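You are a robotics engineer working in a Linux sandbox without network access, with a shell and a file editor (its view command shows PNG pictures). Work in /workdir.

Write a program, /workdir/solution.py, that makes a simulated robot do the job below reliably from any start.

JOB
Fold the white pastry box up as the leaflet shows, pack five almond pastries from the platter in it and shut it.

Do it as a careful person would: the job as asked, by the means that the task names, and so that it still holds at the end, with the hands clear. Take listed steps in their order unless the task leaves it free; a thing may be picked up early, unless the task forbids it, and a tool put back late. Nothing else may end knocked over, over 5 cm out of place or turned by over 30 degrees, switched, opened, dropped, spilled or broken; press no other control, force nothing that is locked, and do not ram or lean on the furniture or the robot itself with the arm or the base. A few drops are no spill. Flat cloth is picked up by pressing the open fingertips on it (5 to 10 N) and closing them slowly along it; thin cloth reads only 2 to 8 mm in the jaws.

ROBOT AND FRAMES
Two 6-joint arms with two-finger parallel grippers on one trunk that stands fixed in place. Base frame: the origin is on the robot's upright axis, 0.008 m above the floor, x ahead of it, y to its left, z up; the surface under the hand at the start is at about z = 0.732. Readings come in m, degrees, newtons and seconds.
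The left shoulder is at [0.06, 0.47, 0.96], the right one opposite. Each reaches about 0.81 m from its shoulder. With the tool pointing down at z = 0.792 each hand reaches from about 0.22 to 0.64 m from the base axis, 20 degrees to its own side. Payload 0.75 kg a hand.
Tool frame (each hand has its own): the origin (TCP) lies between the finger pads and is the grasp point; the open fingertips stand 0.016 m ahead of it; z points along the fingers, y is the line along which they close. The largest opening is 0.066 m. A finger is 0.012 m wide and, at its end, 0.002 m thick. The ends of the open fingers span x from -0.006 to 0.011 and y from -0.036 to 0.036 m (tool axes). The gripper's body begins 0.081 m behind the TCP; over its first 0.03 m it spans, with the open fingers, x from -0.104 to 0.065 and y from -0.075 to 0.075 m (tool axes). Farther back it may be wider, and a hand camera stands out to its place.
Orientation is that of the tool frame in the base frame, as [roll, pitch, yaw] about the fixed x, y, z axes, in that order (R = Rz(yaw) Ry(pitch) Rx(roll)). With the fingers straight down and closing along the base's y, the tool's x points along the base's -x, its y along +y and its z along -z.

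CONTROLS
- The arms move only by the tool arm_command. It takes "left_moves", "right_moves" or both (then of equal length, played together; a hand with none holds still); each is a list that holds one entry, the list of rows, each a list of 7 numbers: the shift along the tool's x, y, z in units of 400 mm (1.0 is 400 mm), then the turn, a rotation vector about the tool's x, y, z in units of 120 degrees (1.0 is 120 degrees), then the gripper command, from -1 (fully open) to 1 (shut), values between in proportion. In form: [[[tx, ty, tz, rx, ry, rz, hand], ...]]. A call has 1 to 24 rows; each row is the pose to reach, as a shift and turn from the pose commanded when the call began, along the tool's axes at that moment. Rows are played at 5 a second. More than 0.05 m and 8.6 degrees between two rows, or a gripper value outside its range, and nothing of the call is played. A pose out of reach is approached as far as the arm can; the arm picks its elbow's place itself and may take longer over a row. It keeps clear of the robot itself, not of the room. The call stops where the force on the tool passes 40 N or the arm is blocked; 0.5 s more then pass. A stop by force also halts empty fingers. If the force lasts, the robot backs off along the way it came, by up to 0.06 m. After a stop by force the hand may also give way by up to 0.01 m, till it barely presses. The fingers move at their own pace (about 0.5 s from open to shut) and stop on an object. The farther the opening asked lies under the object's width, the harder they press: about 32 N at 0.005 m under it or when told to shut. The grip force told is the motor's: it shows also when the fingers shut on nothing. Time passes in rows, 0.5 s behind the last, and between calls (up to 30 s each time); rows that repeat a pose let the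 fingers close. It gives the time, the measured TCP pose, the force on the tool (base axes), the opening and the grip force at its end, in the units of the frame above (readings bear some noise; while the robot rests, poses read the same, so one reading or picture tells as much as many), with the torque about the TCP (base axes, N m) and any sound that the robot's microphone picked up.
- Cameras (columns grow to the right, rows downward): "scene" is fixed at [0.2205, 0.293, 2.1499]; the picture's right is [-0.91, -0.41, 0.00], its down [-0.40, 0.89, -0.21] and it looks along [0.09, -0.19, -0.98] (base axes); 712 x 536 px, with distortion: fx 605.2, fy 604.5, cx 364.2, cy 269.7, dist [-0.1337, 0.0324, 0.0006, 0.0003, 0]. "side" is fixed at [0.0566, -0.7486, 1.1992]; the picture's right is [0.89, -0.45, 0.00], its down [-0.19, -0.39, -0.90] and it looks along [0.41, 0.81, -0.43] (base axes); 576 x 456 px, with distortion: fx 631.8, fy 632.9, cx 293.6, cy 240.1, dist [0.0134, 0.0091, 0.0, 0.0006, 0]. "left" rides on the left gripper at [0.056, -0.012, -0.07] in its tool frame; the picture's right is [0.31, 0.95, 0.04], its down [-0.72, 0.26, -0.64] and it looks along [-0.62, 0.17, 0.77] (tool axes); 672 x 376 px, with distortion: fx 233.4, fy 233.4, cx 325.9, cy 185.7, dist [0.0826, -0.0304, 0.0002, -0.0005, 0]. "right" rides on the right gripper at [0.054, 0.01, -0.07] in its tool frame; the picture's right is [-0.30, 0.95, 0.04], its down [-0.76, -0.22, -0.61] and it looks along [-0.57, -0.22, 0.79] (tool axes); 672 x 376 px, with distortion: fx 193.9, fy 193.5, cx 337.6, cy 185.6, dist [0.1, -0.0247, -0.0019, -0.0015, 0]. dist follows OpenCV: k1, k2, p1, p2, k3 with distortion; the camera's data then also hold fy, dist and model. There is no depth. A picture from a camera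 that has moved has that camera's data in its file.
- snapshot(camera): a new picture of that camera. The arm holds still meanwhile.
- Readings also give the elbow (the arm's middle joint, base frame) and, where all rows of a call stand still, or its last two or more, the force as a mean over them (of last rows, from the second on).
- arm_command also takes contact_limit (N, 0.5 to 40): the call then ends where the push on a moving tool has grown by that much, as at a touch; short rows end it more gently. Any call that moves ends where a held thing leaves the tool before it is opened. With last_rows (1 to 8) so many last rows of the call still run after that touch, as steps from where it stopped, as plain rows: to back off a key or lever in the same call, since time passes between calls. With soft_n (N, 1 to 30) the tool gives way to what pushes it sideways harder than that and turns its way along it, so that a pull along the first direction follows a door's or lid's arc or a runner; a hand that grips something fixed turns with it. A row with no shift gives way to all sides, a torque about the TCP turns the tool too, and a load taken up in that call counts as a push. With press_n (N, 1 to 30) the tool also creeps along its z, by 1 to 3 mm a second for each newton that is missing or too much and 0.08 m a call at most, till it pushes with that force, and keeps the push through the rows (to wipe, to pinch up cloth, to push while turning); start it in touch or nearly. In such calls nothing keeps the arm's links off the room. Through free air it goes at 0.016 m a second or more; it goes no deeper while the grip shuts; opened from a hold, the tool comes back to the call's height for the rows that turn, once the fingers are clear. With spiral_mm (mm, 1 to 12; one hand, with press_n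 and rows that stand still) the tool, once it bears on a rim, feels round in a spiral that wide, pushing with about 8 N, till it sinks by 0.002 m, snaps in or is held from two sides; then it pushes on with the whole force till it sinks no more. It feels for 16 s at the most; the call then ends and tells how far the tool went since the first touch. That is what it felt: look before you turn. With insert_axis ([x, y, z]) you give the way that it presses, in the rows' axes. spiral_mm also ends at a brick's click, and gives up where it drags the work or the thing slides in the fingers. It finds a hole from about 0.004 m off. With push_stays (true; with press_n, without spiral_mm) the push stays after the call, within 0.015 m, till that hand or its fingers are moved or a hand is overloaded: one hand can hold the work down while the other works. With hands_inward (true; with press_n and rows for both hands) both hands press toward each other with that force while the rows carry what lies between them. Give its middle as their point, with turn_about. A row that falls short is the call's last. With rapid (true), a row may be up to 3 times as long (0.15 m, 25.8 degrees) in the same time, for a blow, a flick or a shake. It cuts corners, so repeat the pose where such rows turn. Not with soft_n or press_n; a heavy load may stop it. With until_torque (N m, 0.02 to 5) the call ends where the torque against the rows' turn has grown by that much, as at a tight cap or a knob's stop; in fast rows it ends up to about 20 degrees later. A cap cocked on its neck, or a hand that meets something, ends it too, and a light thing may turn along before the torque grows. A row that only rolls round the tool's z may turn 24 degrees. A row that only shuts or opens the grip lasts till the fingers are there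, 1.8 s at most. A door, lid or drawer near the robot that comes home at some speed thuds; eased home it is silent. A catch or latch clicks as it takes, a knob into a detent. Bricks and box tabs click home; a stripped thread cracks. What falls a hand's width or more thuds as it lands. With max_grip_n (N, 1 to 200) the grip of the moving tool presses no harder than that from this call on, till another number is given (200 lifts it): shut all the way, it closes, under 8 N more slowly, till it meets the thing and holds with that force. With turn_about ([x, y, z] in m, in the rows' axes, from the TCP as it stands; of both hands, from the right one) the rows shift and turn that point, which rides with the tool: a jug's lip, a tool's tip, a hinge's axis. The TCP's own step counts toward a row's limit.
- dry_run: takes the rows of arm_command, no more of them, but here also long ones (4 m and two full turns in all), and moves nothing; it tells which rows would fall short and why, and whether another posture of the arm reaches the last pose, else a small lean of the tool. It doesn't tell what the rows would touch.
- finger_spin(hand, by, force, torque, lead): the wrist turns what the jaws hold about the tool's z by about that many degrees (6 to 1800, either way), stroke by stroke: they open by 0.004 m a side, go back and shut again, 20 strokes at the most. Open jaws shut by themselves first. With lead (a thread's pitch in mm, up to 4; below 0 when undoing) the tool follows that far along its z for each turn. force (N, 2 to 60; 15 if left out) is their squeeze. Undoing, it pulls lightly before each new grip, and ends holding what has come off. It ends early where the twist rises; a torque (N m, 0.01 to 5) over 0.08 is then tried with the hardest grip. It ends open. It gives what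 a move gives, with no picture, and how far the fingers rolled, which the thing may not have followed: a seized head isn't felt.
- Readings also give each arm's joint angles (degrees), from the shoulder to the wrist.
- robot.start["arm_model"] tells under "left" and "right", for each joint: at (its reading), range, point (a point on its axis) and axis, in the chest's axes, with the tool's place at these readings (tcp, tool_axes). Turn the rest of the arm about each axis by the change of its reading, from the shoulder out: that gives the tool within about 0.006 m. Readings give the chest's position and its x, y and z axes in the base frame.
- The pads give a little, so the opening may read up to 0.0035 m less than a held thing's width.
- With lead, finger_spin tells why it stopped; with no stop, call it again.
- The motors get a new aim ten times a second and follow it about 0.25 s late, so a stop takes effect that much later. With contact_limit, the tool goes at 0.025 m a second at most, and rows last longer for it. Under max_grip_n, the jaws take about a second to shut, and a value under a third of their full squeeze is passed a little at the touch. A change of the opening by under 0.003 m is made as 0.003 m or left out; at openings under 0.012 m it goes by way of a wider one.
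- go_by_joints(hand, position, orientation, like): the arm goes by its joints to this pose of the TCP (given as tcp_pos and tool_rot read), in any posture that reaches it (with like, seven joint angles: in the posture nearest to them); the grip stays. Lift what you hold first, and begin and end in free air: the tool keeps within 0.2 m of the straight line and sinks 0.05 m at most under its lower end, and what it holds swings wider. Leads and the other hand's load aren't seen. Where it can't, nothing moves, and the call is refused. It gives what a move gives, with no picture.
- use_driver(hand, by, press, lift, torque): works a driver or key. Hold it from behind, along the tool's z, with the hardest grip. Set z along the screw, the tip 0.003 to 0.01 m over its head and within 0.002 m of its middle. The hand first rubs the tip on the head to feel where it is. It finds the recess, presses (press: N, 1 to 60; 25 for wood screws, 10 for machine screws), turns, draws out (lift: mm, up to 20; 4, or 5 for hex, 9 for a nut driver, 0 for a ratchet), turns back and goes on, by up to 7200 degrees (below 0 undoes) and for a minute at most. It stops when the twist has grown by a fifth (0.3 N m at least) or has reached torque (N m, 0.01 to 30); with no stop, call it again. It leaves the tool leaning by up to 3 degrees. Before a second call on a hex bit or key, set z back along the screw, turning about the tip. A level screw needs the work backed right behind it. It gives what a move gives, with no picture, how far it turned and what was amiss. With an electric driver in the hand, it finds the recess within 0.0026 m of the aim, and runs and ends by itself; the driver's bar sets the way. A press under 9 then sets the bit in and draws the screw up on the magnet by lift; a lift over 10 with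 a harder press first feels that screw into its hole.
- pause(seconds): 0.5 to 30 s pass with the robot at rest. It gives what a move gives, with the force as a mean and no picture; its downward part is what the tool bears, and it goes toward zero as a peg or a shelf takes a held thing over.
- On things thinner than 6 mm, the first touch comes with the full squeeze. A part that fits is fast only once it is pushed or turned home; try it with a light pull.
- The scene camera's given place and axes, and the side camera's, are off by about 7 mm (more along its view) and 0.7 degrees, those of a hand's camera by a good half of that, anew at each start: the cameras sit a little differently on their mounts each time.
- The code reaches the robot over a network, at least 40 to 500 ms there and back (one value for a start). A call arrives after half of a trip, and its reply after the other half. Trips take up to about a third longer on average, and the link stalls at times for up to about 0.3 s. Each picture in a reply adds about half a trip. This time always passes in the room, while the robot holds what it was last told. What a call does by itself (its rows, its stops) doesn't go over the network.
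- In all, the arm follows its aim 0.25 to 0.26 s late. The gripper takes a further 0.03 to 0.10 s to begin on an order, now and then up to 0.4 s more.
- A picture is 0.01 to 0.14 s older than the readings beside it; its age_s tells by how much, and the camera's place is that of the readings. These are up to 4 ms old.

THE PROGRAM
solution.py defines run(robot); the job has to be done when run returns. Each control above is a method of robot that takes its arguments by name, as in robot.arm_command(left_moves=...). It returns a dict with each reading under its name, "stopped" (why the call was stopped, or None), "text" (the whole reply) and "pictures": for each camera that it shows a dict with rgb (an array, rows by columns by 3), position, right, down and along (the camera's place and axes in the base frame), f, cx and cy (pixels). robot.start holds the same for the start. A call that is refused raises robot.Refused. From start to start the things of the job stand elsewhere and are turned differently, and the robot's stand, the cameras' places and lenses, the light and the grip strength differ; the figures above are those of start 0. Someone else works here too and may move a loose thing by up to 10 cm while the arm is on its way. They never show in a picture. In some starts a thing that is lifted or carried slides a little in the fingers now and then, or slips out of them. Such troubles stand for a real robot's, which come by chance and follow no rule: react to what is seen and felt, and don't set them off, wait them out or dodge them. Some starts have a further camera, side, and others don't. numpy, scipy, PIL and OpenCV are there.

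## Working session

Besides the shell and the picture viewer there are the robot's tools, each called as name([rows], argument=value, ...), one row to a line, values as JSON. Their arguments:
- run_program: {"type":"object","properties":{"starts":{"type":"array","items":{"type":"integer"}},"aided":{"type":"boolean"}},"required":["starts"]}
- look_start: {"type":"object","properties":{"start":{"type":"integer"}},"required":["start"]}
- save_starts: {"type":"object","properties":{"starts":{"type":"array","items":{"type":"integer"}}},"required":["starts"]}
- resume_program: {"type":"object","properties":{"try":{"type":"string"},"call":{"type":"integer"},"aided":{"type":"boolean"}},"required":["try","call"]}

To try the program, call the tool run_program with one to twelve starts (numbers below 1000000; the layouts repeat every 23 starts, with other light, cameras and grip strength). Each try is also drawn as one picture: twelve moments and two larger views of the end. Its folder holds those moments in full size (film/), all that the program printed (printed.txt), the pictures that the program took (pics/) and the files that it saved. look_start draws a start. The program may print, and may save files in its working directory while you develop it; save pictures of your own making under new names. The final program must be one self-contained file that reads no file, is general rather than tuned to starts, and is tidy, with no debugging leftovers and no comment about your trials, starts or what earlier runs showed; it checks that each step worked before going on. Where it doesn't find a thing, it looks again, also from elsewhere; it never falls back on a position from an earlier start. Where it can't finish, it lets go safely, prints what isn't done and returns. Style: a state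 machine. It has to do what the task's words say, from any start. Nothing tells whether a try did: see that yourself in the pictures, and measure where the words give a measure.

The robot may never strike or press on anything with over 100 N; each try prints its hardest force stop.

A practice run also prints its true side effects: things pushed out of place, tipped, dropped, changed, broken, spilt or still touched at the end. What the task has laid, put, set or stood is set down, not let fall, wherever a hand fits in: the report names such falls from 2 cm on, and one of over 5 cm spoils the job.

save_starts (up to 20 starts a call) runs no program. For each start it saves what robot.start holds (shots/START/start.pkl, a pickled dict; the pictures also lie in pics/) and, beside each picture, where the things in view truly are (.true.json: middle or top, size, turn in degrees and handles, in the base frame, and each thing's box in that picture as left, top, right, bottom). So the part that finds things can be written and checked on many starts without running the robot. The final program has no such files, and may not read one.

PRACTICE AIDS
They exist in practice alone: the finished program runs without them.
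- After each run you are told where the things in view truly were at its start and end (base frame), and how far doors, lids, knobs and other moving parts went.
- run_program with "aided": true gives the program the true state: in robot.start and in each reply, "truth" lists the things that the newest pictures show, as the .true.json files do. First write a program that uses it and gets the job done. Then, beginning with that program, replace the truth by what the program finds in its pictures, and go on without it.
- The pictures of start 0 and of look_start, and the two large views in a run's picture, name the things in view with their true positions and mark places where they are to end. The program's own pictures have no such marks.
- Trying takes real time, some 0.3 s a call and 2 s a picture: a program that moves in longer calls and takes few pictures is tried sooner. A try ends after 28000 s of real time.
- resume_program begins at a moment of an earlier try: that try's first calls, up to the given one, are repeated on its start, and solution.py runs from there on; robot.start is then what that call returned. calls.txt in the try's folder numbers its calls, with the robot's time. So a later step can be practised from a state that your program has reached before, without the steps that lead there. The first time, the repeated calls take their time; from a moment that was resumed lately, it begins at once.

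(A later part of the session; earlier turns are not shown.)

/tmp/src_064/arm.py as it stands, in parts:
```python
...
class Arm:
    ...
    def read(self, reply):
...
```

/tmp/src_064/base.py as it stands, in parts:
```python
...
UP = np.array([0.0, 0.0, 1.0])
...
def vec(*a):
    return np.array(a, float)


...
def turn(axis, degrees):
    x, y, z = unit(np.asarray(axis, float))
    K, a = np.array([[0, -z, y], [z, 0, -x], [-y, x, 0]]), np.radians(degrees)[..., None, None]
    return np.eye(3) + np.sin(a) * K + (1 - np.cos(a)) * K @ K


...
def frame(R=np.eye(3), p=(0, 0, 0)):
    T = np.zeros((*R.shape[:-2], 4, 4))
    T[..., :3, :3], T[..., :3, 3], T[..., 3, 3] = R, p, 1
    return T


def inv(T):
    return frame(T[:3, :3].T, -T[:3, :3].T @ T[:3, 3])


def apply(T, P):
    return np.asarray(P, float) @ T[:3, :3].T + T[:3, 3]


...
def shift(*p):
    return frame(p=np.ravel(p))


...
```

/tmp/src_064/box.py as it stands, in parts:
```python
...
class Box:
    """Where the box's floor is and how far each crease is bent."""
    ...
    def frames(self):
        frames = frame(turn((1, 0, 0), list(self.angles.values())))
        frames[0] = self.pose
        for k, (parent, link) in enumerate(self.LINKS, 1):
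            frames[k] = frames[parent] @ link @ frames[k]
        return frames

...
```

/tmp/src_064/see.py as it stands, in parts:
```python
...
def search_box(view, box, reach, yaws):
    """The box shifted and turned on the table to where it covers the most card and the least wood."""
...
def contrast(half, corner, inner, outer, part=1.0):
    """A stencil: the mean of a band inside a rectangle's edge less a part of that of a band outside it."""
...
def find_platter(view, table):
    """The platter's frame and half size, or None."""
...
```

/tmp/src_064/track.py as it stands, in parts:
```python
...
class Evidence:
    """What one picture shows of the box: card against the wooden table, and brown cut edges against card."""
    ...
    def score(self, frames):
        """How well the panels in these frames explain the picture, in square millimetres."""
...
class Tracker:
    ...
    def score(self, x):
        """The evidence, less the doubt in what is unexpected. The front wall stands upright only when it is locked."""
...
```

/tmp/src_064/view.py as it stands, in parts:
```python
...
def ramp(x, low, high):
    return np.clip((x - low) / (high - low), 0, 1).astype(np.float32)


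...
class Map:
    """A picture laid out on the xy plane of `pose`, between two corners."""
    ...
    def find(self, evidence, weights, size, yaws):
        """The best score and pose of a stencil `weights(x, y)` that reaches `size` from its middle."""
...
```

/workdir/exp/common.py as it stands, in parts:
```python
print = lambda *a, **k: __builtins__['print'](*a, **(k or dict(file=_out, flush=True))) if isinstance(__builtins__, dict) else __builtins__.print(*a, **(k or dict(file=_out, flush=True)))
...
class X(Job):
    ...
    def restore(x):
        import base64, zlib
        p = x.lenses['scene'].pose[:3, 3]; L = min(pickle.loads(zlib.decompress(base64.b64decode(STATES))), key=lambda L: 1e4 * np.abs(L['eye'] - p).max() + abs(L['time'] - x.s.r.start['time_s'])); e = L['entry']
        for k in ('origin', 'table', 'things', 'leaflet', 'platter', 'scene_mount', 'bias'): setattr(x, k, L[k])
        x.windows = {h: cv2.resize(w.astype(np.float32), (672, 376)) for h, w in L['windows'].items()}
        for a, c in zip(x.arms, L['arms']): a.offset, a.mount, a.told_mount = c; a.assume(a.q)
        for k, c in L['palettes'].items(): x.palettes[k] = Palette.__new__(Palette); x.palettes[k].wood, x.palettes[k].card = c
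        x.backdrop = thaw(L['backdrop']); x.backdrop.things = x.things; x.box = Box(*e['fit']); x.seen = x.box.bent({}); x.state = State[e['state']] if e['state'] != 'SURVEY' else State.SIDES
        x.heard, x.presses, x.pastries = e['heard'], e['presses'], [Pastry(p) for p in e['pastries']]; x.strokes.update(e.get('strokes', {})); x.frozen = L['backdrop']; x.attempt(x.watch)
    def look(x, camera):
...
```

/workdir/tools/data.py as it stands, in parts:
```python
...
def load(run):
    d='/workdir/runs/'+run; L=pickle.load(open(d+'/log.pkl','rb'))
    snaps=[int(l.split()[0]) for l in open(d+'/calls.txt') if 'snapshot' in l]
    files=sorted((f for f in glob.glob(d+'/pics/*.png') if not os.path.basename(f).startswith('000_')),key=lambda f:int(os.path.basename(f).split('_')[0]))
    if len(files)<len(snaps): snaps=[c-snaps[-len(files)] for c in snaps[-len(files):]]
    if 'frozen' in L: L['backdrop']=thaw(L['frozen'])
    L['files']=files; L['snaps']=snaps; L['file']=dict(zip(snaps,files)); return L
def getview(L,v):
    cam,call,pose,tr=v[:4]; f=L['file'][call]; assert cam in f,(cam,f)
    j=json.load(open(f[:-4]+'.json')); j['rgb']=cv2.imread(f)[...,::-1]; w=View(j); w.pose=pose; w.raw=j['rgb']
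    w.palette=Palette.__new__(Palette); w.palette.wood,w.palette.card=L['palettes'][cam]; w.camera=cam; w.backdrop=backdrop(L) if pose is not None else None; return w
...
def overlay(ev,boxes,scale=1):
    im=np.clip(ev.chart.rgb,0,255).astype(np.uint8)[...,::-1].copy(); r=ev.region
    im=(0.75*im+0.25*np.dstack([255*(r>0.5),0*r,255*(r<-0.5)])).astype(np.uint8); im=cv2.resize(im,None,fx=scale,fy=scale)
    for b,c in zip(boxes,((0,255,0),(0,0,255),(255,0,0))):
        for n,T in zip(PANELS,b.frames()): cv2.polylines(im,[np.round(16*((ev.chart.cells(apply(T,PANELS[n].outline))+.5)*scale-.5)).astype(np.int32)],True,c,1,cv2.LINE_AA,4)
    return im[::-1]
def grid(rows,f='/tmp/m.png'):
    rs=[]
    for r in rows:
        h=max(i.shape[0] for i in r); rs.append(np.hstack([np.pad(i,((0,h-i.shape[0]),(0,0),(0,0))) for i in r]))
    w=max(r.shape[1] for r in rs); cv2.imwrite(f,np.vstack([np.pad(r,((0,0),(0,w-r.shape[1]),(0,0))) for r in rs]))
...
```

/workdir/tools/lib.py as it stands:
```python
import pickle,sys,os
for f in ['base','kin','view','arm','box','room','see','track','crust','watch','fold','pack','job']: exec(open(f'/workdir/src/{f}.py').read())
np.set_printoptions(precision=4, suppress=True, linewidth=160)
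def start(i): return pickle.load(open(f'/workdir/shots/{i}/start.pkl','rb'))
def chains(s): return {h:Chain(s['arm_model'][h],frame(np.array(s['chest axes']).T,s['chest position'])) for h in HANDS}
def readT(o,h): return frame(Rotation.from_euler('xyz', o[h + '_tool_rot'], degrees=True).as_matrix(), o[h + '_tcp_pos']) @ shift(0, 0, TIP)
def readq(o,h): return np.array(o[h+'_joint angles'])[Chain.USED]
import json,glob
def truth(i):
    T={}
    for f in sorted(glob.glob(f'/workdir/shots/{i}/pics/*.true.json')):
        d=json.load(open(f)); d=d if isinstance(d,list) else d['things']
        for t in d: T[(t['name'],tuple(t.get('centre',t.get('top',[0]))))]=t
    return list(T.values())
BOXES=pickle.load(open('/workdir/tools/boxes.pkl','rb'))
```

```bash
cd /workdir; sed -n 1,134p src/view.py
```

```text
class View:
    """One picture with its lens; `pose` is the camera's frame in the base frame."""

    def __init__(self, picture):
        self.rgb = cv2.GaussianBlur(np.asarray(picture["rgb"]).astype(np.float32), (0, 0), 0.6)
        axes = np.column_stack([picture["right"], picture["down"], picture["along"]])
        self.pose = frame(Rotation.from_matrix(axes).as_matrix(), picture["position"])
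        self.focal = vec(picture["f"], picture.get("fy", picture["f"]))
        self.centre = vec(picture["cx"], picture["cy"])
        self.dist = np.asarray(picture.get("dist", np.zeros(5)), float)
        self.size = vec(self.rgb.shape[1], self.rgb.shape[0])
        radii = np.arange(0, 3, 0.01)
        self.widest = radii[self.bend(np.outer(radii, (1, 0)))[:, 0].argmax()]
        self.posture = self.palette = self.backdrop = None

    def bend(self, xy):
        k1, k2, p1, p2, k3 = self.dist
        x, y = xy[..., 0], xy[..., 1]
        r = x * x + y * y
        gain = 1 + r * (k1 + r * (k2 + r * k3))
        return np.stack([x * gain + 2 * p1 * x * y + p2 * (r + 2 * x * x),
                         y * gain + p1 * (r + 2 * y * y) + 2 * p2 * x * y], -1)

    def pixels(self, points):
        P = apply(inv(self.pose), points)
        xy = P[..., :2] / np.maximum(P[..., 2:], 1e-4)
        over = np.maximum(np.linalg.norm(xy, axis=-1, keepdims=True) / self.widest, 1)
        return self.bend(xy / over) * over * self.focal + self.centre

    def inside(self, pixels):
        return ((pixels > 2) & (pixels < self.size - 3)).all(-1)

    def colours(self, pixels):
        """The colours at these pixels; black outside the picture."""
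        return sample(self.rgb, pixels) * self.inside(pixels)[..., None]


def sample(image, pixels, kind=cv2.INTER_LINEAR):
    flat = np.clip(pixels.reshape(-1, 2), -9, 9999).astype(np.float32)
    count = len(flat)
    flat = np.resize(flat, (count // 1000 + 1, 1000, 2))
    out = cv2.remap(image, flat, None, kind, borderMode=cv2.BORDER_REPLICATE)
    return out.reshape(-1, *image.shape[2:])[:count].reshape(*pixels.shape[:-1], *image.shape[2:])


def ramp(x, low, high):
    return np.clip((x - low) / (high - low), 0, 1).astype(np.float32)


class Palette:
    """How a camera shows the white card and the wooden table."""

    def __init__(self, colours):
        colours = colours.reshape(-1, 3)
        colours = colours[colours[:, 0] > 0.4 * np.percentile(colours[:, 0], 98)]
        tint = colours[:, 2] / colours[:, 0]
        split = np.percentile(tint, (3, 97)).mean()
        for _ in range(10):
            split = (tint[tint < split].mean() + tint[tint > split].mean()) / 2
        pale = colours[tint > split]
        self.wood = np.median(colours[tint < split], axis=0)
        self.card = np.median(pale[pale[:, 0] >= np.median(pale[:, 0])], axis=0)

    def white(self, rgb):
        """1 on well-lit card, 0 on wood and on black."""
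        mix = vec(-self.wood[2] / self.wood[0], 0, 1)
        return (rgb @ mix / (self.card @ mix)).astype(np.float32)

    def tan(self, rgb):
        """1 on wood, more on crust, 0 on anything colourless."""
        mix = vec(0.5, 0.5, -1) / self.card
        return (rgb @ mix / (self.wood @ mix)).astype(np.float32)

    def bright(self, rgb):
        return rgb[..., 0] / self.card[0]

    def grey(self, rgb):
        """1 on anything colourless, 0 on wood."""
        return self.white(rgb) / np.maximum(self.bright(rgb), 0.05)


class Map:
    """A picture laid out on the xy plane of `pose`, between two corners."""

    def __init__(self, view, pose, low, high, cell=0.002):
        self.pose, self.low, self.cell = pose, vec(*low), cell
        self.eye = apply(inv(pose), view.pose[:3, 3])
        x, y = np.meshgrid(np.arange(low[0], high[0], cell), np.arange(low[1], high[1], cell))
        self.points = apply(pose, np.stack([x, y, 0 * x], -1))
        self.rgb = view.colours(view.pixels(self.points))
        if view.palette:
            self.white, self.bright = view.palette.white(self.rgb), view.palette.bright(self.rgb)
            self.tan, grey = view.palette.tan(self.rgb), ramp(view.palette.grey(self.rgb), 0.3, 0.7)
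            self.card = grey * ramp(self.bright, 0.3, 0.5)
            self.wood = (1 - grey) * ramp(self.bright, 0.15, 0.3)
            self.plain = view.backdrop(self) if view.backdrop else np.ones(grey.shape, bool)

    def cells(self, points):
        """Where the camera sees these points against the plane."""
        P = apply(inv(self.pose), points) - self.eye
        return (self.eye[:2] + P[..., :2] * self.eye[2] / np.maximum(-P[..., 2:], 0.02) - self.low) / self.cell

    def onto(self, pose):
        """Where the lines of sight meet the xy plane of another frame; far off if they don't."""
        eye = apply(inv(pose) @ self.pose, self.eye)
        rays = apply(inv(pose), self.points) - eye
        return eye[:2] + rays[..., :2] / np.maximum(-rays[..., 2:] / eye[2], 1e-3)

    def draw(self, faces):
        """An image of the labels of (label, corners) faces, the later ones on top."""
        image = np.zeros(self.rgb.shape[:2], np.uint8)
        for label, corners in faces:
            cv2.fillPoly(image, [np.round(16 * self.cells(corners)).astype(np.int32)], label, shift=4)
        return image

    def find(self, evidence, weights, size, yaws):
        """The best score and pose of a stencil `weights(x, y)` that reaches `size` from its middle."""
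        n = int(size / self.cell)
        x, y = np.meshgrid(*[np.arange(-n, n + 1) * self.cell] * 2)
        options = []
        for yaw in yaws:
            stencil = weights(x * cos(yaw) + y * sin(yaw), y * cos(yaw) - x * sin(yaw)).astype(np.float32)
            _, best, _, at = cv2.minMaxLoc(cv2.filter2D(evidence, -1, stencil, borderType=cv2.BORDER_REPLICATE))
            options.append((best, frame(self.pose[:3, :3] @ turn(UP, yaw), self.points[at[::-1]])))
        return max(options, key=lambda option: option[0])

    def match(self, evidence, stencil, reach):
        """The best sum of the evidence under a stencil that is shifted by up to `reach`, and that shift."""
        n = int(reach / self.cell)
        sums = cv2.matchTemplate(cv2.copyMakeBorder(evidence, n, n, n, n, cv2.BORDER_CONSTANT), stencil, cv2.TM_CCORR)
        _, best, _, at = cv2.minMaxLoc(sums)
        return best, shift(self.pose[:3, :2] @ (vec(*at) - n) * self.cell)
```

```bash
cd /workdir; cat > /tmp/a.py <<'E'
exec(open('/workdir/tools/data.py').read())
for i in range(12):
    T=[]
    for f in glob.glob(f'/workdir/shots/{i}/pics/*.true.json'):
        t=json.load(open(f)); T+=t if isinstance(t,list) else t.get('things',t)
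    ps=[t for t in T if 'platter' in t['name']]
    if not ps: continue
    p=ps[0]; F=frame(turn(UP,p['yaw']),p['centre'])
    print(i,np.round(np.array(p['size'])*1000),*sorted({tuple(np.round(1000*apply(inv(F),t['centre'])[[1,0,2]]).astype(int).tolist())+(int((t['yaw']-p['yaw']+90)%180-90),) for t in T if t['name']=='almond pastry'}))
E
OMP_NUM_THREADS=1 python3 /tmp/a.py; cat tools/evalcrust.py
```

```text
0 [153. 340.   9.] (-136, 21, 12, 7) (-56, 7, 12, -12) (9, -13, 12, -10) (74, -10, 12, -30) (118, 16, 12, -21)
2 [152. 335.  11.] (-111, 7, 11, 12) (-60, -9, 11, 12) (-3, 7, 11, 7) (60, 16, 11, 11) (133, 0, 11, -8)
3 [140. 316.  10.] (-127, -13, 12, -10) (-61, -10, 12, -1) (-7, 10, 12, -10) (67, 13, 12, 2) (123, 10, 12, 4)
5 [141. 324.  10.] (-106, -17, 11, 11) (-49, 6, 11, 10) (0, 3, 11, 7) (66, -14, 11, -7) (132, -1, 11, -11)
8 [140. 325.   9.] (-125, -6, 10, -15) (-58, 12, 10, 12) (1, -19, 10, 4) (53, 4, 10, 7) (133, 14, 10, 4)
10 [142. 321.  11.] (-121, -1, 11, 9) (-60, -13, 11, 0) (-11, 12, 11, -7) (66, -15, 11, 0) (119, -18, 11, 2)
11 [147. 343.  10.] (-124, 2, 11, -13) (-52, -9, 11, -5) (6, -11, 11, 9) (70, 5, 11, 7) (135, -18, 11, 0)
exec(open('/workdir/tools/data.py').read())
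import time
def tp(ts): return [Pastry(frame(turn(UP,t['yaw']),t['centre']),t['size']) for t in ts if t['name']=='almond pastry']
def errs(ps,T):
    out=[]
    for p in ps:
        if not T: break
        t=min(T,key=lambda t:np.linalg.norm(t.pose[:3,3]-p.pose[:3,3])); d=(p.pose[:3,3]-t.pose[:3,3])*1000; y=(rotvec(t.pose[:3,:3].T@p.pose[:3,:3])[2]+90)%180-90
        out.append(f'{d[0]:.0f},{d[1]:.0f}/{y:.0f}')
    return ' '.join(out)
def show(c,ps,mid,half=(.2,.13),cell=.0016):
    ch=Map(c.view,shift(*mid[:2],c.level+.012),(-half[0],-half[1]),half,cell); e=c.evidence(ch,[]); im=ch.rgb[...,::-1].astype(np.uint8).copy()
    ev=np.dstack([((e+1)*127).astype(np.uint8)]*3)
    for p in ps:
        for i in (im,ev): cv2.polylines(i,[cv2.convexHull(np.round(16*ch.cells(p.skin())).astype(np.int32))],True,(0,200,0),1,cv2.LINE_AA,4)
    return im[::-1],ev[::-1]
if __name__=='__main__':
  ims=[]
  for i in range(12):
    s=start(i); T=tp(truth(i)); z=T[0].pose[2,3]-T[0].size[2]/2-.004
    v=View(s['pictures']['scene']); v.palette=Palette(Map(v,shift(0,0,z),(0.25,-0.35),(0.62,0.55),0.005).rgb)
    box=search_box(v,Box(shift(.42,.15,z+HALF)),.25,range(-48,49,4)); pl=find_platter(v,z)
    t0=time.time(); c=Crust(v,box,pl); ps=c.check(c.search([],Pastry.SIZE,(pl[0][:3,3]+box.pose[:3,3])/2))
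    print(i,len(T),len(ps),errs(ps,T),' '.join(f'{a:.1f}/{b:.1f}' for a,b in c.scores),f'{time.time()-t0:.1f}s'); ims+=show(c,ps,pl[0][:3,3])
  grid([ims[k:k+6] for k in range(0,24,6)])
```

```bash
cd /workdir; grep -n -B9 -A1 'While' runs/064_start5/out.txt | cut -c1-210 | sed -n 1,26p; grep -n -B4 -A1 'While raising' runs/064_start9/out.txt | cut -c1-250; sed -n 150,214p src/fold.py
```

```text
64-319 see m0.010 d0,0,0  
65-319 t727 >> lock_front
66-327 stood r0,-72,54 e0,1,3 F-6,-13,3 g52/0 B358,118,751 12/0 fw=90 rfe=98 wt=68
67-328 9 5 N 181 r-6,-73,40 e-6,0,-8 F-5,-12,4 g52/0  fw=86 iw=5 rfe=92 rs=89 wt=90
68-329 9 6 N 198 r-6,-70,34 e-6,0,-7 F-7,-18,5 g49/0  fw=90 iw=8 rfe=90 wt=97
69-330 9 6 N 216 r-6,-72,28 e-6,-2,-7 F-12,-30,8 g44/5 B358,119,751 12/0 iw=25
70-331 9 7 N 221 r-3,-74,27 e-3,-1,3 F-13,-32,13 g37/8 B359,120,751 13/0 iw=32
71-332 9 7 N 227 r-1,-76,25 e-1,-1,3 F1,-6,10 g33/6 B360,121,751 13/0 iw=39
72-   ! 333 stopped in row 4 (left hand): the force on the tool passed its limit at 40 N (the readings are from after the stop); the commanded pose is now the measured one
73:While locking the inner wall: stopped in row 4 (left hand): the force on the tool passed its limit at 40 N (the readings are from after the stop); the commanded pose is now the measured one
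74-344 see m0.009 d0,0,0 ffe-5 inner-15 rim+12 B359,121,751 13/0 fw=52 iw=20 rfe=88 wt=60
--
77-350 towed l-68,62,32 e-1,0,0 F0,-3,4 g2/33 B386,111,752 -5/0 
78-358 see m0.011 d0,1,-1 inner-14 rim+13 B386,111,751 -5/0 
79-358 t814 >> lock_front
80-365 stood r0,-72,50 e0,1,0 F-6,-15,5 g50/2 B387,111,751 -5/0 fw=88 rfe=90
81-366 9 5 N 183 r-4,-75,39 e-4,-2,-8 F-4,-13,4 g50/0  fw=81 iw=24 wt=80
82-367 9 7 N 200 r-5,-69,33 e-5,0,-7 F-5,-17,4 g47/1  fw=90 iw=25 wt=86
83-368 9 6 N 217 r-5,-72,27 e-5,-1,-7 F-10,-29,7 g44/4  iw=30 wt=96
84-369 9 7 N 224 r-3,-75,25 e-3,-1,1 F1,5,6 g36/10  iw=37 wt=97
85-   ! 370 stopped in row 1 (left hand): the force on the tool passed its limit at 40 N (the readings are from after the stop); the commanded pose is now the measured one
86:While locking the inner wall: stopped in row 1 (left hand): the force on the tool passed its limit at 40 N (the readings are from after the stop); the commanded pose is now the measured one
87-382 see m0.011 d0,0,-1 inner-12 rim+11 B388,114,751 -5/0 fw=52 iw=22 rfe=87 wt=60
88-382 t863 >> lock_front
89-388 stood r1,-73,48 e1,0,0 F-4,-16,2 g50/1  fw=86 rfe=89 wt=63
90-389 9 5 N 188 r-5,-74,37 e-5,-2,-9 F-4,-13,4 g50/0  fw=81 iw=27 wt=81
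68-301 see m0.011 d0,1,-1 B368,179,748 -2/0 rfe=85 rs=87
69-301 t618 >> raise_front
70-308 under l-111,7,44 e0,5,-2 F4,0,-4 g2/31 r-66,-196,-1 e4,-9,-5 F-6,-18,4 g0/24 B369,185,752 -1/1 
71-   ! 309 stopped in row 6 (left hand): the force on the tool passed its limit at 40 N (the readings are from after the stop); the commanded pose is now the measured one
72:While raising the front wall: stopped in row 6 (left hand): the force on the tool passed its limit at 40 N (the readings are from after the stop); the commanded pose is now the measured one
73-319 see m0.009 d0,1,-1 B371,186,748 -2/0 
        self.press(task, 10)
        path = Path(task.arm)
        for A, B in zip(task.frames[1:], task.frames[2:]):
            path.to(push=6 * unit(B[:3, 3] - A[:3, 3] - 1e-4 * UP) - 10 * UP).to(B, step=0.008)
        self.play(path.to()); self.note('dragged', self.left)
        self.withdraw(task.arm, by=0.07)

    def lean(self, side):
        """The shift from the top of an upright side wall to where it stands when left alone."""
        return shift(0.041 * cos(self.box.angles[side]) * self.box.crease(side)[:3, 1])

    def take_side(self, task, side):
        """Pinch a side wall and hold it upright."""
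        over, hold = task.frames[:2]
        path = self.approach(task, alone=False).to(self.lean(side) @ over).to(self.lean(side) @ hold, step=0.015)
        self.play(path.to(hold, 0, rows=4).to())
        self.check_grip(task.arm, side)

    def leave_side(self, arm, side):
        self.play(Path(arm).to(self.lean(side) @ arm.aim, 0.026, push=0, rows=3))
        self.withdraw(arm)

    def tow(self, task, side, pose):
        self.take_side(task, side)
        path = Path(task.arm)
        for F in task.frames[1:]:
            path.to(shift(0.007 * UP) @ F, step=0.01, degrees=2.5, rows=2)
        self.play(path.to(task.frames[-1], rows=2)); self.note('towed', task.arm)
        self.box.pose = pose
        self.leave_side(task.arm, side)

    def raise_front(self):
        """The left hand lifts the box by its near side, the right gets under the front flap and stands it up."""
        left, right, box = self.left, self.right, self.box
        hold = box.bent({"near side": 90}).astride("near side", 0.015)
        lifted = swung(box.panel("flap") @ shift(0, PANELS["flap"].length, 0), -5) @ hold
        H = box.crease("front")

        def pushing(out, height):
            return straddle(H, (out, height), 0, 0, 0.07) @ frame(turn(UP, 90))

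        arc = [pushing(0.103 * cos(a) - 0.010, 0.103 * sin(a) - 0.038) for a in (28, 36, 44, 52, 60)]
        arc += [pushing(0.064 * cos(a) + 0.004, 0.064 * sin(a) - 0.003) for a in (66, 74, 82, 90, 95)]
        before, under = pushing(0.12, 0.006), pushing(0.096, 0.004)
        lifting = Task(left, [hold, lifted], 0.03, 30)
        raising = Task(right, [before, under, *arc], 0, (-25, 25, -35, 35, -45, 45), 0.04, partner=lifting)
        self.make_room(lifting, raising)
        self.take_side(lifting, "near side")
        self.play(self.approach(raising, alone=False).to(before, step=0.015), Path(left).to(lifted, step=0.008))
        self.play(Path(right).to(under, step=0.008)); self.note('under', left, right)
        self.play(Path(left).to(hold, rows=8).to(push=-8 * UP), Path(right).to(arc[0], rows=8)); self.note('down', left, right)
        path = Path(right)
        for F in arc[1:]:
            path.to(F, step=0.006)
        self.play(path); self.note('up', left, right)
        self.take(self.robot.pause(seconds=8))
        path = Path(right)
        for a in span(90, 48, 5):
            path.to(pushing(0.064 * cos(a) + 0.004 + 0.02 * max(0, 1 - (a - 48) / 21), 0.064 * sin(a) - 0.003))
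        self.play(path)
        self.play(Path(right).to(pushing(0.12, 0.08), step=0.02))
        self.leave_side(left, "near side")
        box.angles["front"] = 50

    def front_point(self, front, rim, inner, inset=0.0):
```

```bash
cd /workdir; sed -n 1,40p runs/064_start0/out.txt | cut -c1-130 | grep -v ' see m' | head -34; cat > /tmp/a.py <<'E'
exec(open('/workdir/tools/data.py').read())
rows=[]
for r in (0,2,7,9):
  L=load(f'064_start{r}'); out=[]
  for e in L['log']:
    if e['kind']=='confirm' and e['state']=='PACK':
        v=getview(L,e['views'][0]); b=Box(*e['fit']); f=search_box(v,b,0.12,range(-18,19,3)); ev=Evidence(v,[b,f]); d=ev.score(f.frames())-ev.score(b.frames()); out.append(round(d))
        if d>1200: rows.append(overlay(ev,[b,f],1))
  print(r,out)
grid([rows])
E
OMP_NUM_THREADS=1 python3 /tmp/a.py
```

```text
calib error [ 0.3  3.6  2.5 -1.6]
 78 t98 >> lift_ear near back ear
 78 t98 >> drag 402,15/4 
 82 dragged l6,-79,3 e0,0,2 F-10,16,13 g61/2 B396,53,733 4/0 
 89 t131 >> lift_ear near back ear
 89 t131 >> drag 407,10/5 
 93 dragged l2,6,3 e0,0,2 F-10,16,13 g60/2 B402,20,733 5/0 
 99 t147 >> lift_ear near back ear
103 caught l-129,116,2 e-1,2,1 F-2,4,16 g61/8  
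104 lifted l-128,99,24 e0,0,0 F-8,20,16 g52/11 B404,10,733 5/0 lbe=48
111 t173 >> raise_by_ear near
111 t173 >> drag 428,-116/6 
115 dragged l-48,-80,4 e-3,-2,2 F-8,25,11 g60/0 B414,-35,733 13/0 
122 t219 >> raise_by_ear near
122 t219 >> lift_ear far back ear
122 t219 >> drag 306,85/13 
126 dragged l-81,193,4 e2,2,2 F10,-12,10 g60/0 B318,59,733 10/0 
134 t268 >> raise_by_ear near
134 t268 >> lift_ear far back ear
134 t268 >> drag 306,94/10 
139 dragged l-12,87,4 e-1,1,2 F8,-13,10 g60/2 B303,85,733 10/0 
145 t299 >> raise_by_ear near
145 t299 >> lift_ear far back ear
148 caught l128,114,2 e-1,1,2 F2,0,13 g60/9 B304,84,733 10/0 
149 lifted l130,101,24 e1,1,1 F-12,17,18 g53/9 B306,80,733 9/0 rbe=49
156 t340 >> raise_by_ear near
156 t340 >> raise_by_ear far
160 top l126,117,21 e1,2,0 F4,-2,8 g42/19 B305,74,733 9/0 rbe=13 rs=53
167 t377 >> raise_by_ear near
167 t377 >> turn_up far side
170 shut l129,-3,27 e-3,-3,6 F5,-8,10 g9/29 B298,74,733 8/0 rs=64
171 top 66 l101,2,23 e-2,2,-6 F2,-3,4 g2/32 B307,79,734 10/0 bw=-2 rbe=1 rfe=-2 rs=136Traceback (most recent call last):
  File "/tmp/a.py", line 7, in <module>
    v=getview(L,e['views'][0]); b=Box(*e['fit']); f=search_box(v,b,0.12,range(-18,19,3)); ev=Evidence(v,[b,f]); d=ev.score(f.frames())-ev.score(b.frames()); out.append(round(d))
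  File "<string>", line 13, in getview
KeyError: 661
```

View /tmp/m.png

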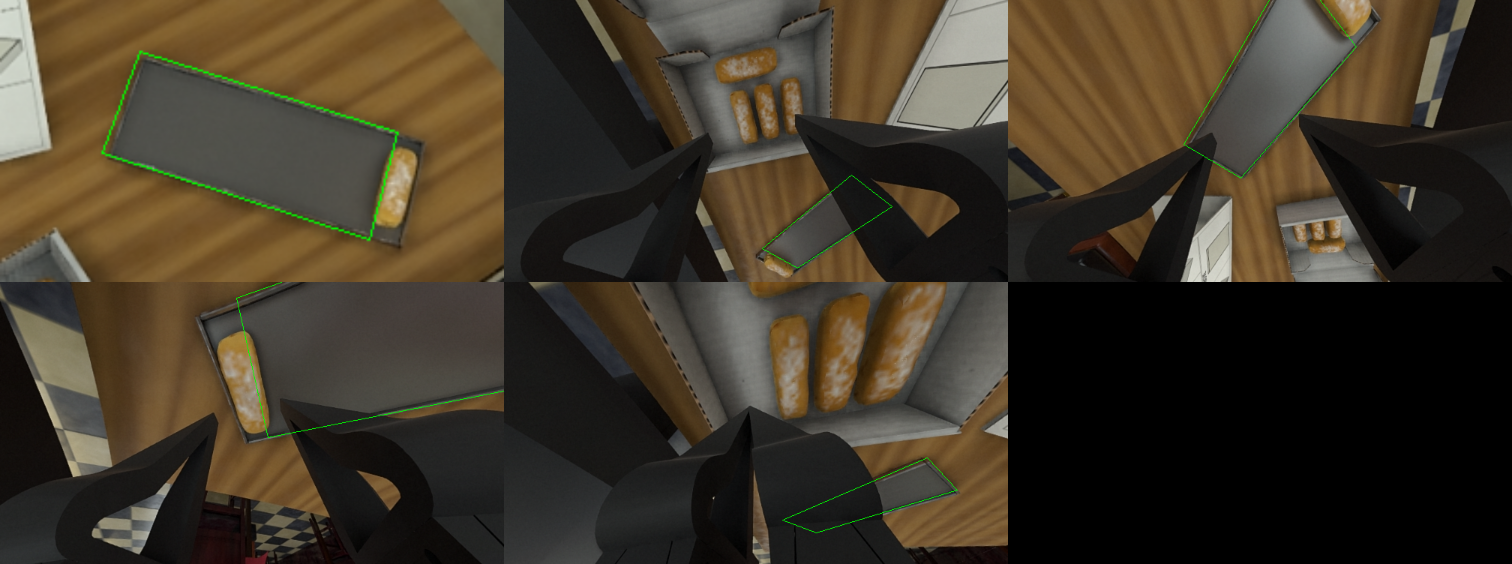

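```bash
cd /workdir; for k in 0 2 9; do echo $(ls runs/064_start$k/pics/*.png | wc -l) $(grep -c snapshot runs/064_start$k/calls.txt) $(ls runs/064_start$k/pics/*.png | sed 's/.*\///' | sed -n '5,7p;$p'); done; grep snapshot runs/064_start0/calls.txt | sed -n '1,3p;$p' | cut -c1-60;  ls runs/064_start0/pics/*.png | sed 's/.*\///;s/.png//' | tail -50 | tr '\n' ' '
```

```text
248 244 004_scene.png 008_left.png 011_left.png 869_right.png
202 198 004_scene.png 008_left.png 012_left.png 736_right.png
279 275 004_scene.png 008_left.png 011_left.png 895_right.png
3 5.6 s snapshot
6 12.8 s snapshot
9 15.9 s snapshot
832 1943.4 s snapshot
717_scene 719_scene 724_scene 725_left 726_right 729_scene 731_scene 733_right 735_scene 739_right 746_scene 747_left 748_right 751_scene 753_scene 755_right 757_scene 761_right 768_scene 769_left 770_right 773_scene 775_scene 777_right 779_scene 784_right 791_scene 792_left 793_right 796_scene 798_scene 800_right 802_scene 807_right 814_scene 815_left 816_right 819_scene 821_scene 849_scene 850_left 851_right 854_scene 858_scene 859_left 860_right 863_scene 867_scene 868_left 869_right 
```

```bash
cd /workdir; sed -n 1,24p src/dev.py; grep -i refus runs/064_start0/calls.txt | head -3; awk '{print $4}' runs/064_start0/calls.txt | sort | uniq -c; tail -2 runs/064_start0/out.txt | cut -c1-60
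```

```text
import pickle, json, time, traceback
np.set_printoptions(precision=4, suppress=True, linewidth=160)
_out = open('out.txt', 'w')
def P(*a): print(*a, file=_out, flush=True)
def I(x): return ','.join(str(int(round(v))) for v in x)
def mm(x): return (np.asarray(x) * 1000).round(1)

class Spy:
    def __init__(s, robot):
        s.r = robot; s.start = robot.start; s.Refused = robot.Refused; s.n = 0; s.T = {}; s.all = []; s.upd(robot.start)
    def upd(s, o):
        s.o = {**s.__dict__.get("o", {}), **o}; s.now = {}; s.all = o.get('truth') or []
        for t in s.all:
            if 'box' in t['name']: s.T[t['name'][17:]] = t; s.now[t['name'][17:]] = t
        for k, t in list(s.now.items()):
            side = k.split(' ')[0] + ' side'
            if k.endswith('ear') and side not in s.now and '' in s.T:
                a = np.array(t['axis']); a = a * np.sign(a[2] + 1e-9); y = s.T['']['yaw']
                if a[2] > .1: s.T[side] = dict(now=float(np.degrees(np.arctan2(a[2], (a[0] * cos(y) + a[1] * sin(y)) * (1 if 'right' in k else -1)))))
    def __getattr__(s, name):
        def f(**kw):
            s.n += 1; o = getattr(s.r, name)(**kw); s.upd(o)
    314 arm_command
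    233 go_by_joints
     43 pause
    244 snapshot
While shutting the box: the box doesn't look as it should
833 see m0.075 d0,1,-1 flap-27  
```

```bash
cd /workdir; sed -i 's/s.n += 1; o = getattr(s.r, name)(\*\*kw); s.upd(o)/o = getattr(s.r, name)(**kw); s.n += 1; s.upd(o)/' src/dev.py
sed -i "s/cam,call,pose,tr=v\[:4\]; f=L\['file'\]\[call\];/cam,call,pose,tr=v[:4]; f=next(L['file'][c] for c in range(call,call-4,-1) if cam in L['file'].get(c,''));/" tools/data.py; OMP_NUM_THREADS=1 python3 /tmp/a.py
```

```text
0 [-2175, -2196, 4745, -614, -611, -1143, -1134, -1798, -1794, -1138, -1135]
2 [0, 0, 19224, 0, 0, 0, 0, 0, 0, 0, 0]
7 [0, 0, 0, 0, -920, -924, -1060, 0, 0, 0, 0, 0, 0]
9 [0, 0, 0, 0, 0, 0, 0, 0, 0, 0, 0, 0, 0, 0, 0, 0, 0, 0, 0, 0, 0]
```

View /tmp/m.png

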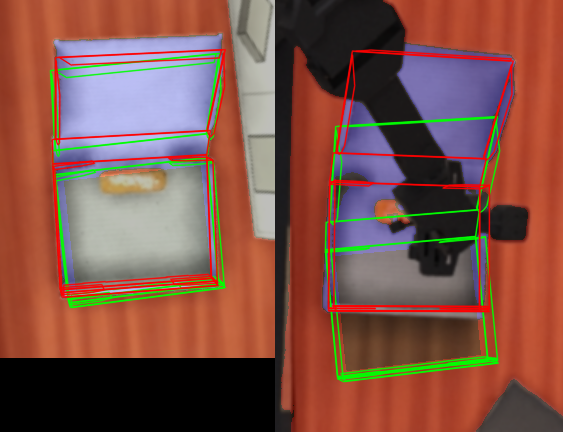

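```bash
cd /workdir
cat tools/ed.py; cat > /tmp/a.py <<'E'
exec(open('/workdir/tools/data.py').read())
def fp(view, table, part, outer, inner=0.015):
    chart = Map(view, shift(0, 0, table + 0.006), (0.15, -0.6), (0.85, 0.3), 0.003)
    plain, options = 1 - ramp(chart.tan, 0.2, 0.8) - chart.card * ramp(chart.bright, 0.6, 0.8) / 2, []
    score,pose=chart.find(plain, contrast(vec(0.166, 0.074), 0, 0.015, 0.012), 0.21, range(0, 180, 2))
    chart = Map(view, pose, (-0.24, -0.12), (0.24, 0.12), 0.002)
    plain = 1 - ramp(chart.tan, 0.2, 0.8) - chart.card * ramp(chart.bright, 0.6, 0.8) / 2
    for half in itertools.product(np.arange(0.156,0.177,0.004),(0.070,0.073,0.077)):
        options.append((*chart.find(plain, contrast(half, 0, inner, outer, part), 0.19, range(-3, 4)), vec(*half)))
    s, pose, half = max(options, key=lambda option: option[0])
    return score,pose,half
def err(pose,half,t,bias):
    F=frame(turn(UP,t['yaw']+90),t['centre']); C=apply(inv(F)@bias@pose,[(-half[0],0,0),(half[0],0,0),(0,-half[1],0),(0,half[1],0)]); a=np.sort(C[:2,0]); b=np.sort(C[2:,1]); h=np.array(t['size'])/2
    return '%d,%d/%d,%d'%tuple(np.round(1000*np.r_[-a[0]-h[1],a[1]-h[1],-b[0]-h[0],b[1]-h[0]]))
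for r in (0,2,7,9):
  L=load(f'064_start{r}'); T=[t for e in L['log'] for v in e['views'] for t in v[3] if 'platter' in t['name']][-1]
  for e in [e for e in L['log'] if e['kind']=='pastries'][:6:2]:
        v=getview(L,[v for v in e['views'] if v[0]=='scene'][-1]); o=[err(*find_platter(v,L['table']),T,L['bias'])]
        for p,w in ((1,.012),(2.5,.012),(2.5,.02)): s,*x=fp(v,L['table'],p,w); o.append(err(*x,T,L['bias']))
        print(r,round(s,2),*o)
E
OMP_NUM_THREADS=1 python3 /tmp/a.py
```

```text
def sub(f,a,b,n=1):
    f='/workdir/'+f; s=open(f).read(); assert a in s,(f,a); open(f,'w').write(s.replace(a,b,n))
def cut(f,a,b,new):
    f='/workdir/'+f; s=open(f).read(); i=s.index(a); j=s.index(b,i) if b else len(s); open(f,'w').write(s[:i]+new+s[j:])
def add(f,new): open('/workdir/'+f,'a').write(new)
0 0.61 4,-2/0,0 6,-2/0,1 6,-2/0,1 6,-2/0,1
0 0.62 4,-2/0,0 6,-2/0,1 6,-2/0,1 6,-2/0,1
0 0.69 4,-2/0,0 5,-1/1,0 5,-1/1,0 5,-1/1,0
2 0.68 6,1/-2,3 3,-2/-1,3 5,4/-1,3 3,-2/-1,3
2 0.68 6,1/-2,3 3,-2/-1,3 5,4/-1,3 3,-2/-1,3
2 0.69 6,1/-2,3 3,-2/-1,3 7,2/-1,3 3,-2/-1,3
7 0.5 6,10/-4,1 -1,2/-5,-1 3,6/-5,-1 -1,2/-5,-1
7 0.51 6,10/-4,1 -1,2/-6,0 3,6/-6,0 -1,2/-6,0
7 0.54 6,10/-4,1 -1,2/-6,0 3,6/-6,0 -1,2/-6,0
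9 0.63 -29,-2/1,1 -35,-6/1,4 -31,-2/1,4 -35,-6/1,4
9 0.69 -29,-2/1,1 -35,-6/1,4 -31,-2/1,4 -35,-6/1,4
9 0.71 -29,-2/1,1 -35,-6/1,4 -35,-6/1,4 -35,-6/1,4
```

```bash
cd /workdir; python3 - <<'E'
s=open('/tmp/a.py').read()
a=s.index('def fp'); b=s.index('def err')
s=s[:a]+'''def ev(view,chart,mode):
    wood=view.palette.wood; unlike = np.linalg.norm(chart.rgb - wood * np.minimum(1.08, chart.rgb @ wood / (wood @ wood))[..., None], axis=-1)/np.linalg.norm(wood)
    sheet=ndimage.grey_opening(chart.card * ramp(chart.bright, 0.6, 0.8),5)/2
    if mode==0: return ramp(unlike,0.06,0.2)-sheet
    if mode==1: return np.maximum(ramp(unlike,0.1,0.25),1 - ramp(chart.tan, 0.2, 0.8))-sheet
def fp(view, table, mode, part):
    chart = Map(view, shift(0, 0, table + 0.006), (0.15, -0.6), (0.85, 0.3), 0.003); options=[]; plain=ev(view,chart,mode)
    for half in np.outer((0.94, 0.97, 1, 1.03, 1.06), (0.165, 0.073)):
        options.append((*chart.find(plain, contrast(half, 0, 0.015, 0.012,part), 0.21, range(0, 180, 2)), half))
    return max(options, key=lambda option: option[0])
'''+s[b:s.index('for r in (0,2')]+'''
for run in ['064_start%d'%k for k in (0,2,7,9)]+['061_start%d'%k for k in (1,3,4,5,6,8,10,11)]:
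  L=load(run); T=[t for e in L['log'] for v in e['views'] for t in v[3] if 'platter' in t['name']]
  if not T: continue
  T=T[-1]
  for e in [e for e in L['log'] if e['kind']=='pastries'][:6:4] or [e for e in L['log'] if e['kind']=='confirm'][:1]:
        v=getview(L,[v for v in e['views'] if v[0]=='scene'][-1]); o=[err(*find_platter(v,L['table']),T,L['bias'])]
        for p,w in ((0,1),(1,1)): s,*x=fp(v,L['table'],p,w); o.append('| %.2f '%s+err(*x,T,L['bias']))
        print(run[-2:],*o)
'''
open('/tmp/a.py','w').write(s)
E
OMP_NUM_THREADS=1 python3 /tmp/a.py
```

```text
t0 4,-2/0,0 | 0.54 3,-3/-1,-1 | 0.77 8,2/1,1
t0 4,-2/0,0 | 0.68 3,-3/-1,-1 | 0.81 3,-3/-1,-1
t2 6,1/-2,3 | 0.73 5,0/-3,2 | 0.78 5,0/-3,2
t2 6,1/-2,3 | 0.79 5,0/-3,2 | 0.80 5,0/-3,2
t7 6,10/-4,1 | 0.39 -222,185/159,-188 | 0.67 5,9/-6,0
t7 6,10/-4,1 | 0.39 -221,180/156,-186 | 0.69 5,9/-6,0
t9 -29,-2/1,1 | 0.64 -1,-22/3,2 | 0.65 -5,-8/4,5
t9 -29,-2/1,1 | 0.80 -39,-4/-2,-2 | 0.71 -5,-8/4,5
t1 -8,-2/0,-2 | 0.73 -9,-4/-2,-3 | 0.63 -9,-4/-2,-3
t3 2,4/-1,5 | 0.60 -7,2/-1,-1 | 0.69 1,3/-2,4
t4 3,4/3,3 | 0.40 -3,-2/0,-1 | 0.77 2,3/2,1
t5 -2,0/2,1 | 0.64 -5,-9/-2,-2 | 0.72 0,-4/0,0
t6 2,10/0,-1 | 0.66 1,9/-1,-2 | 0.70 4,6/1,-3
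t8 4,3/4,4 | 0.80 1,-6/1,0 | 0.76 3,2/3,3
10 1,0/3,-2 | 0.73 0,-1/2,-3 | 0.77 0,-1/2,-3
11 -1,0/2,3 | 0.43 2,-15/0,-1 | 0.72 -2,-1/1,2
```

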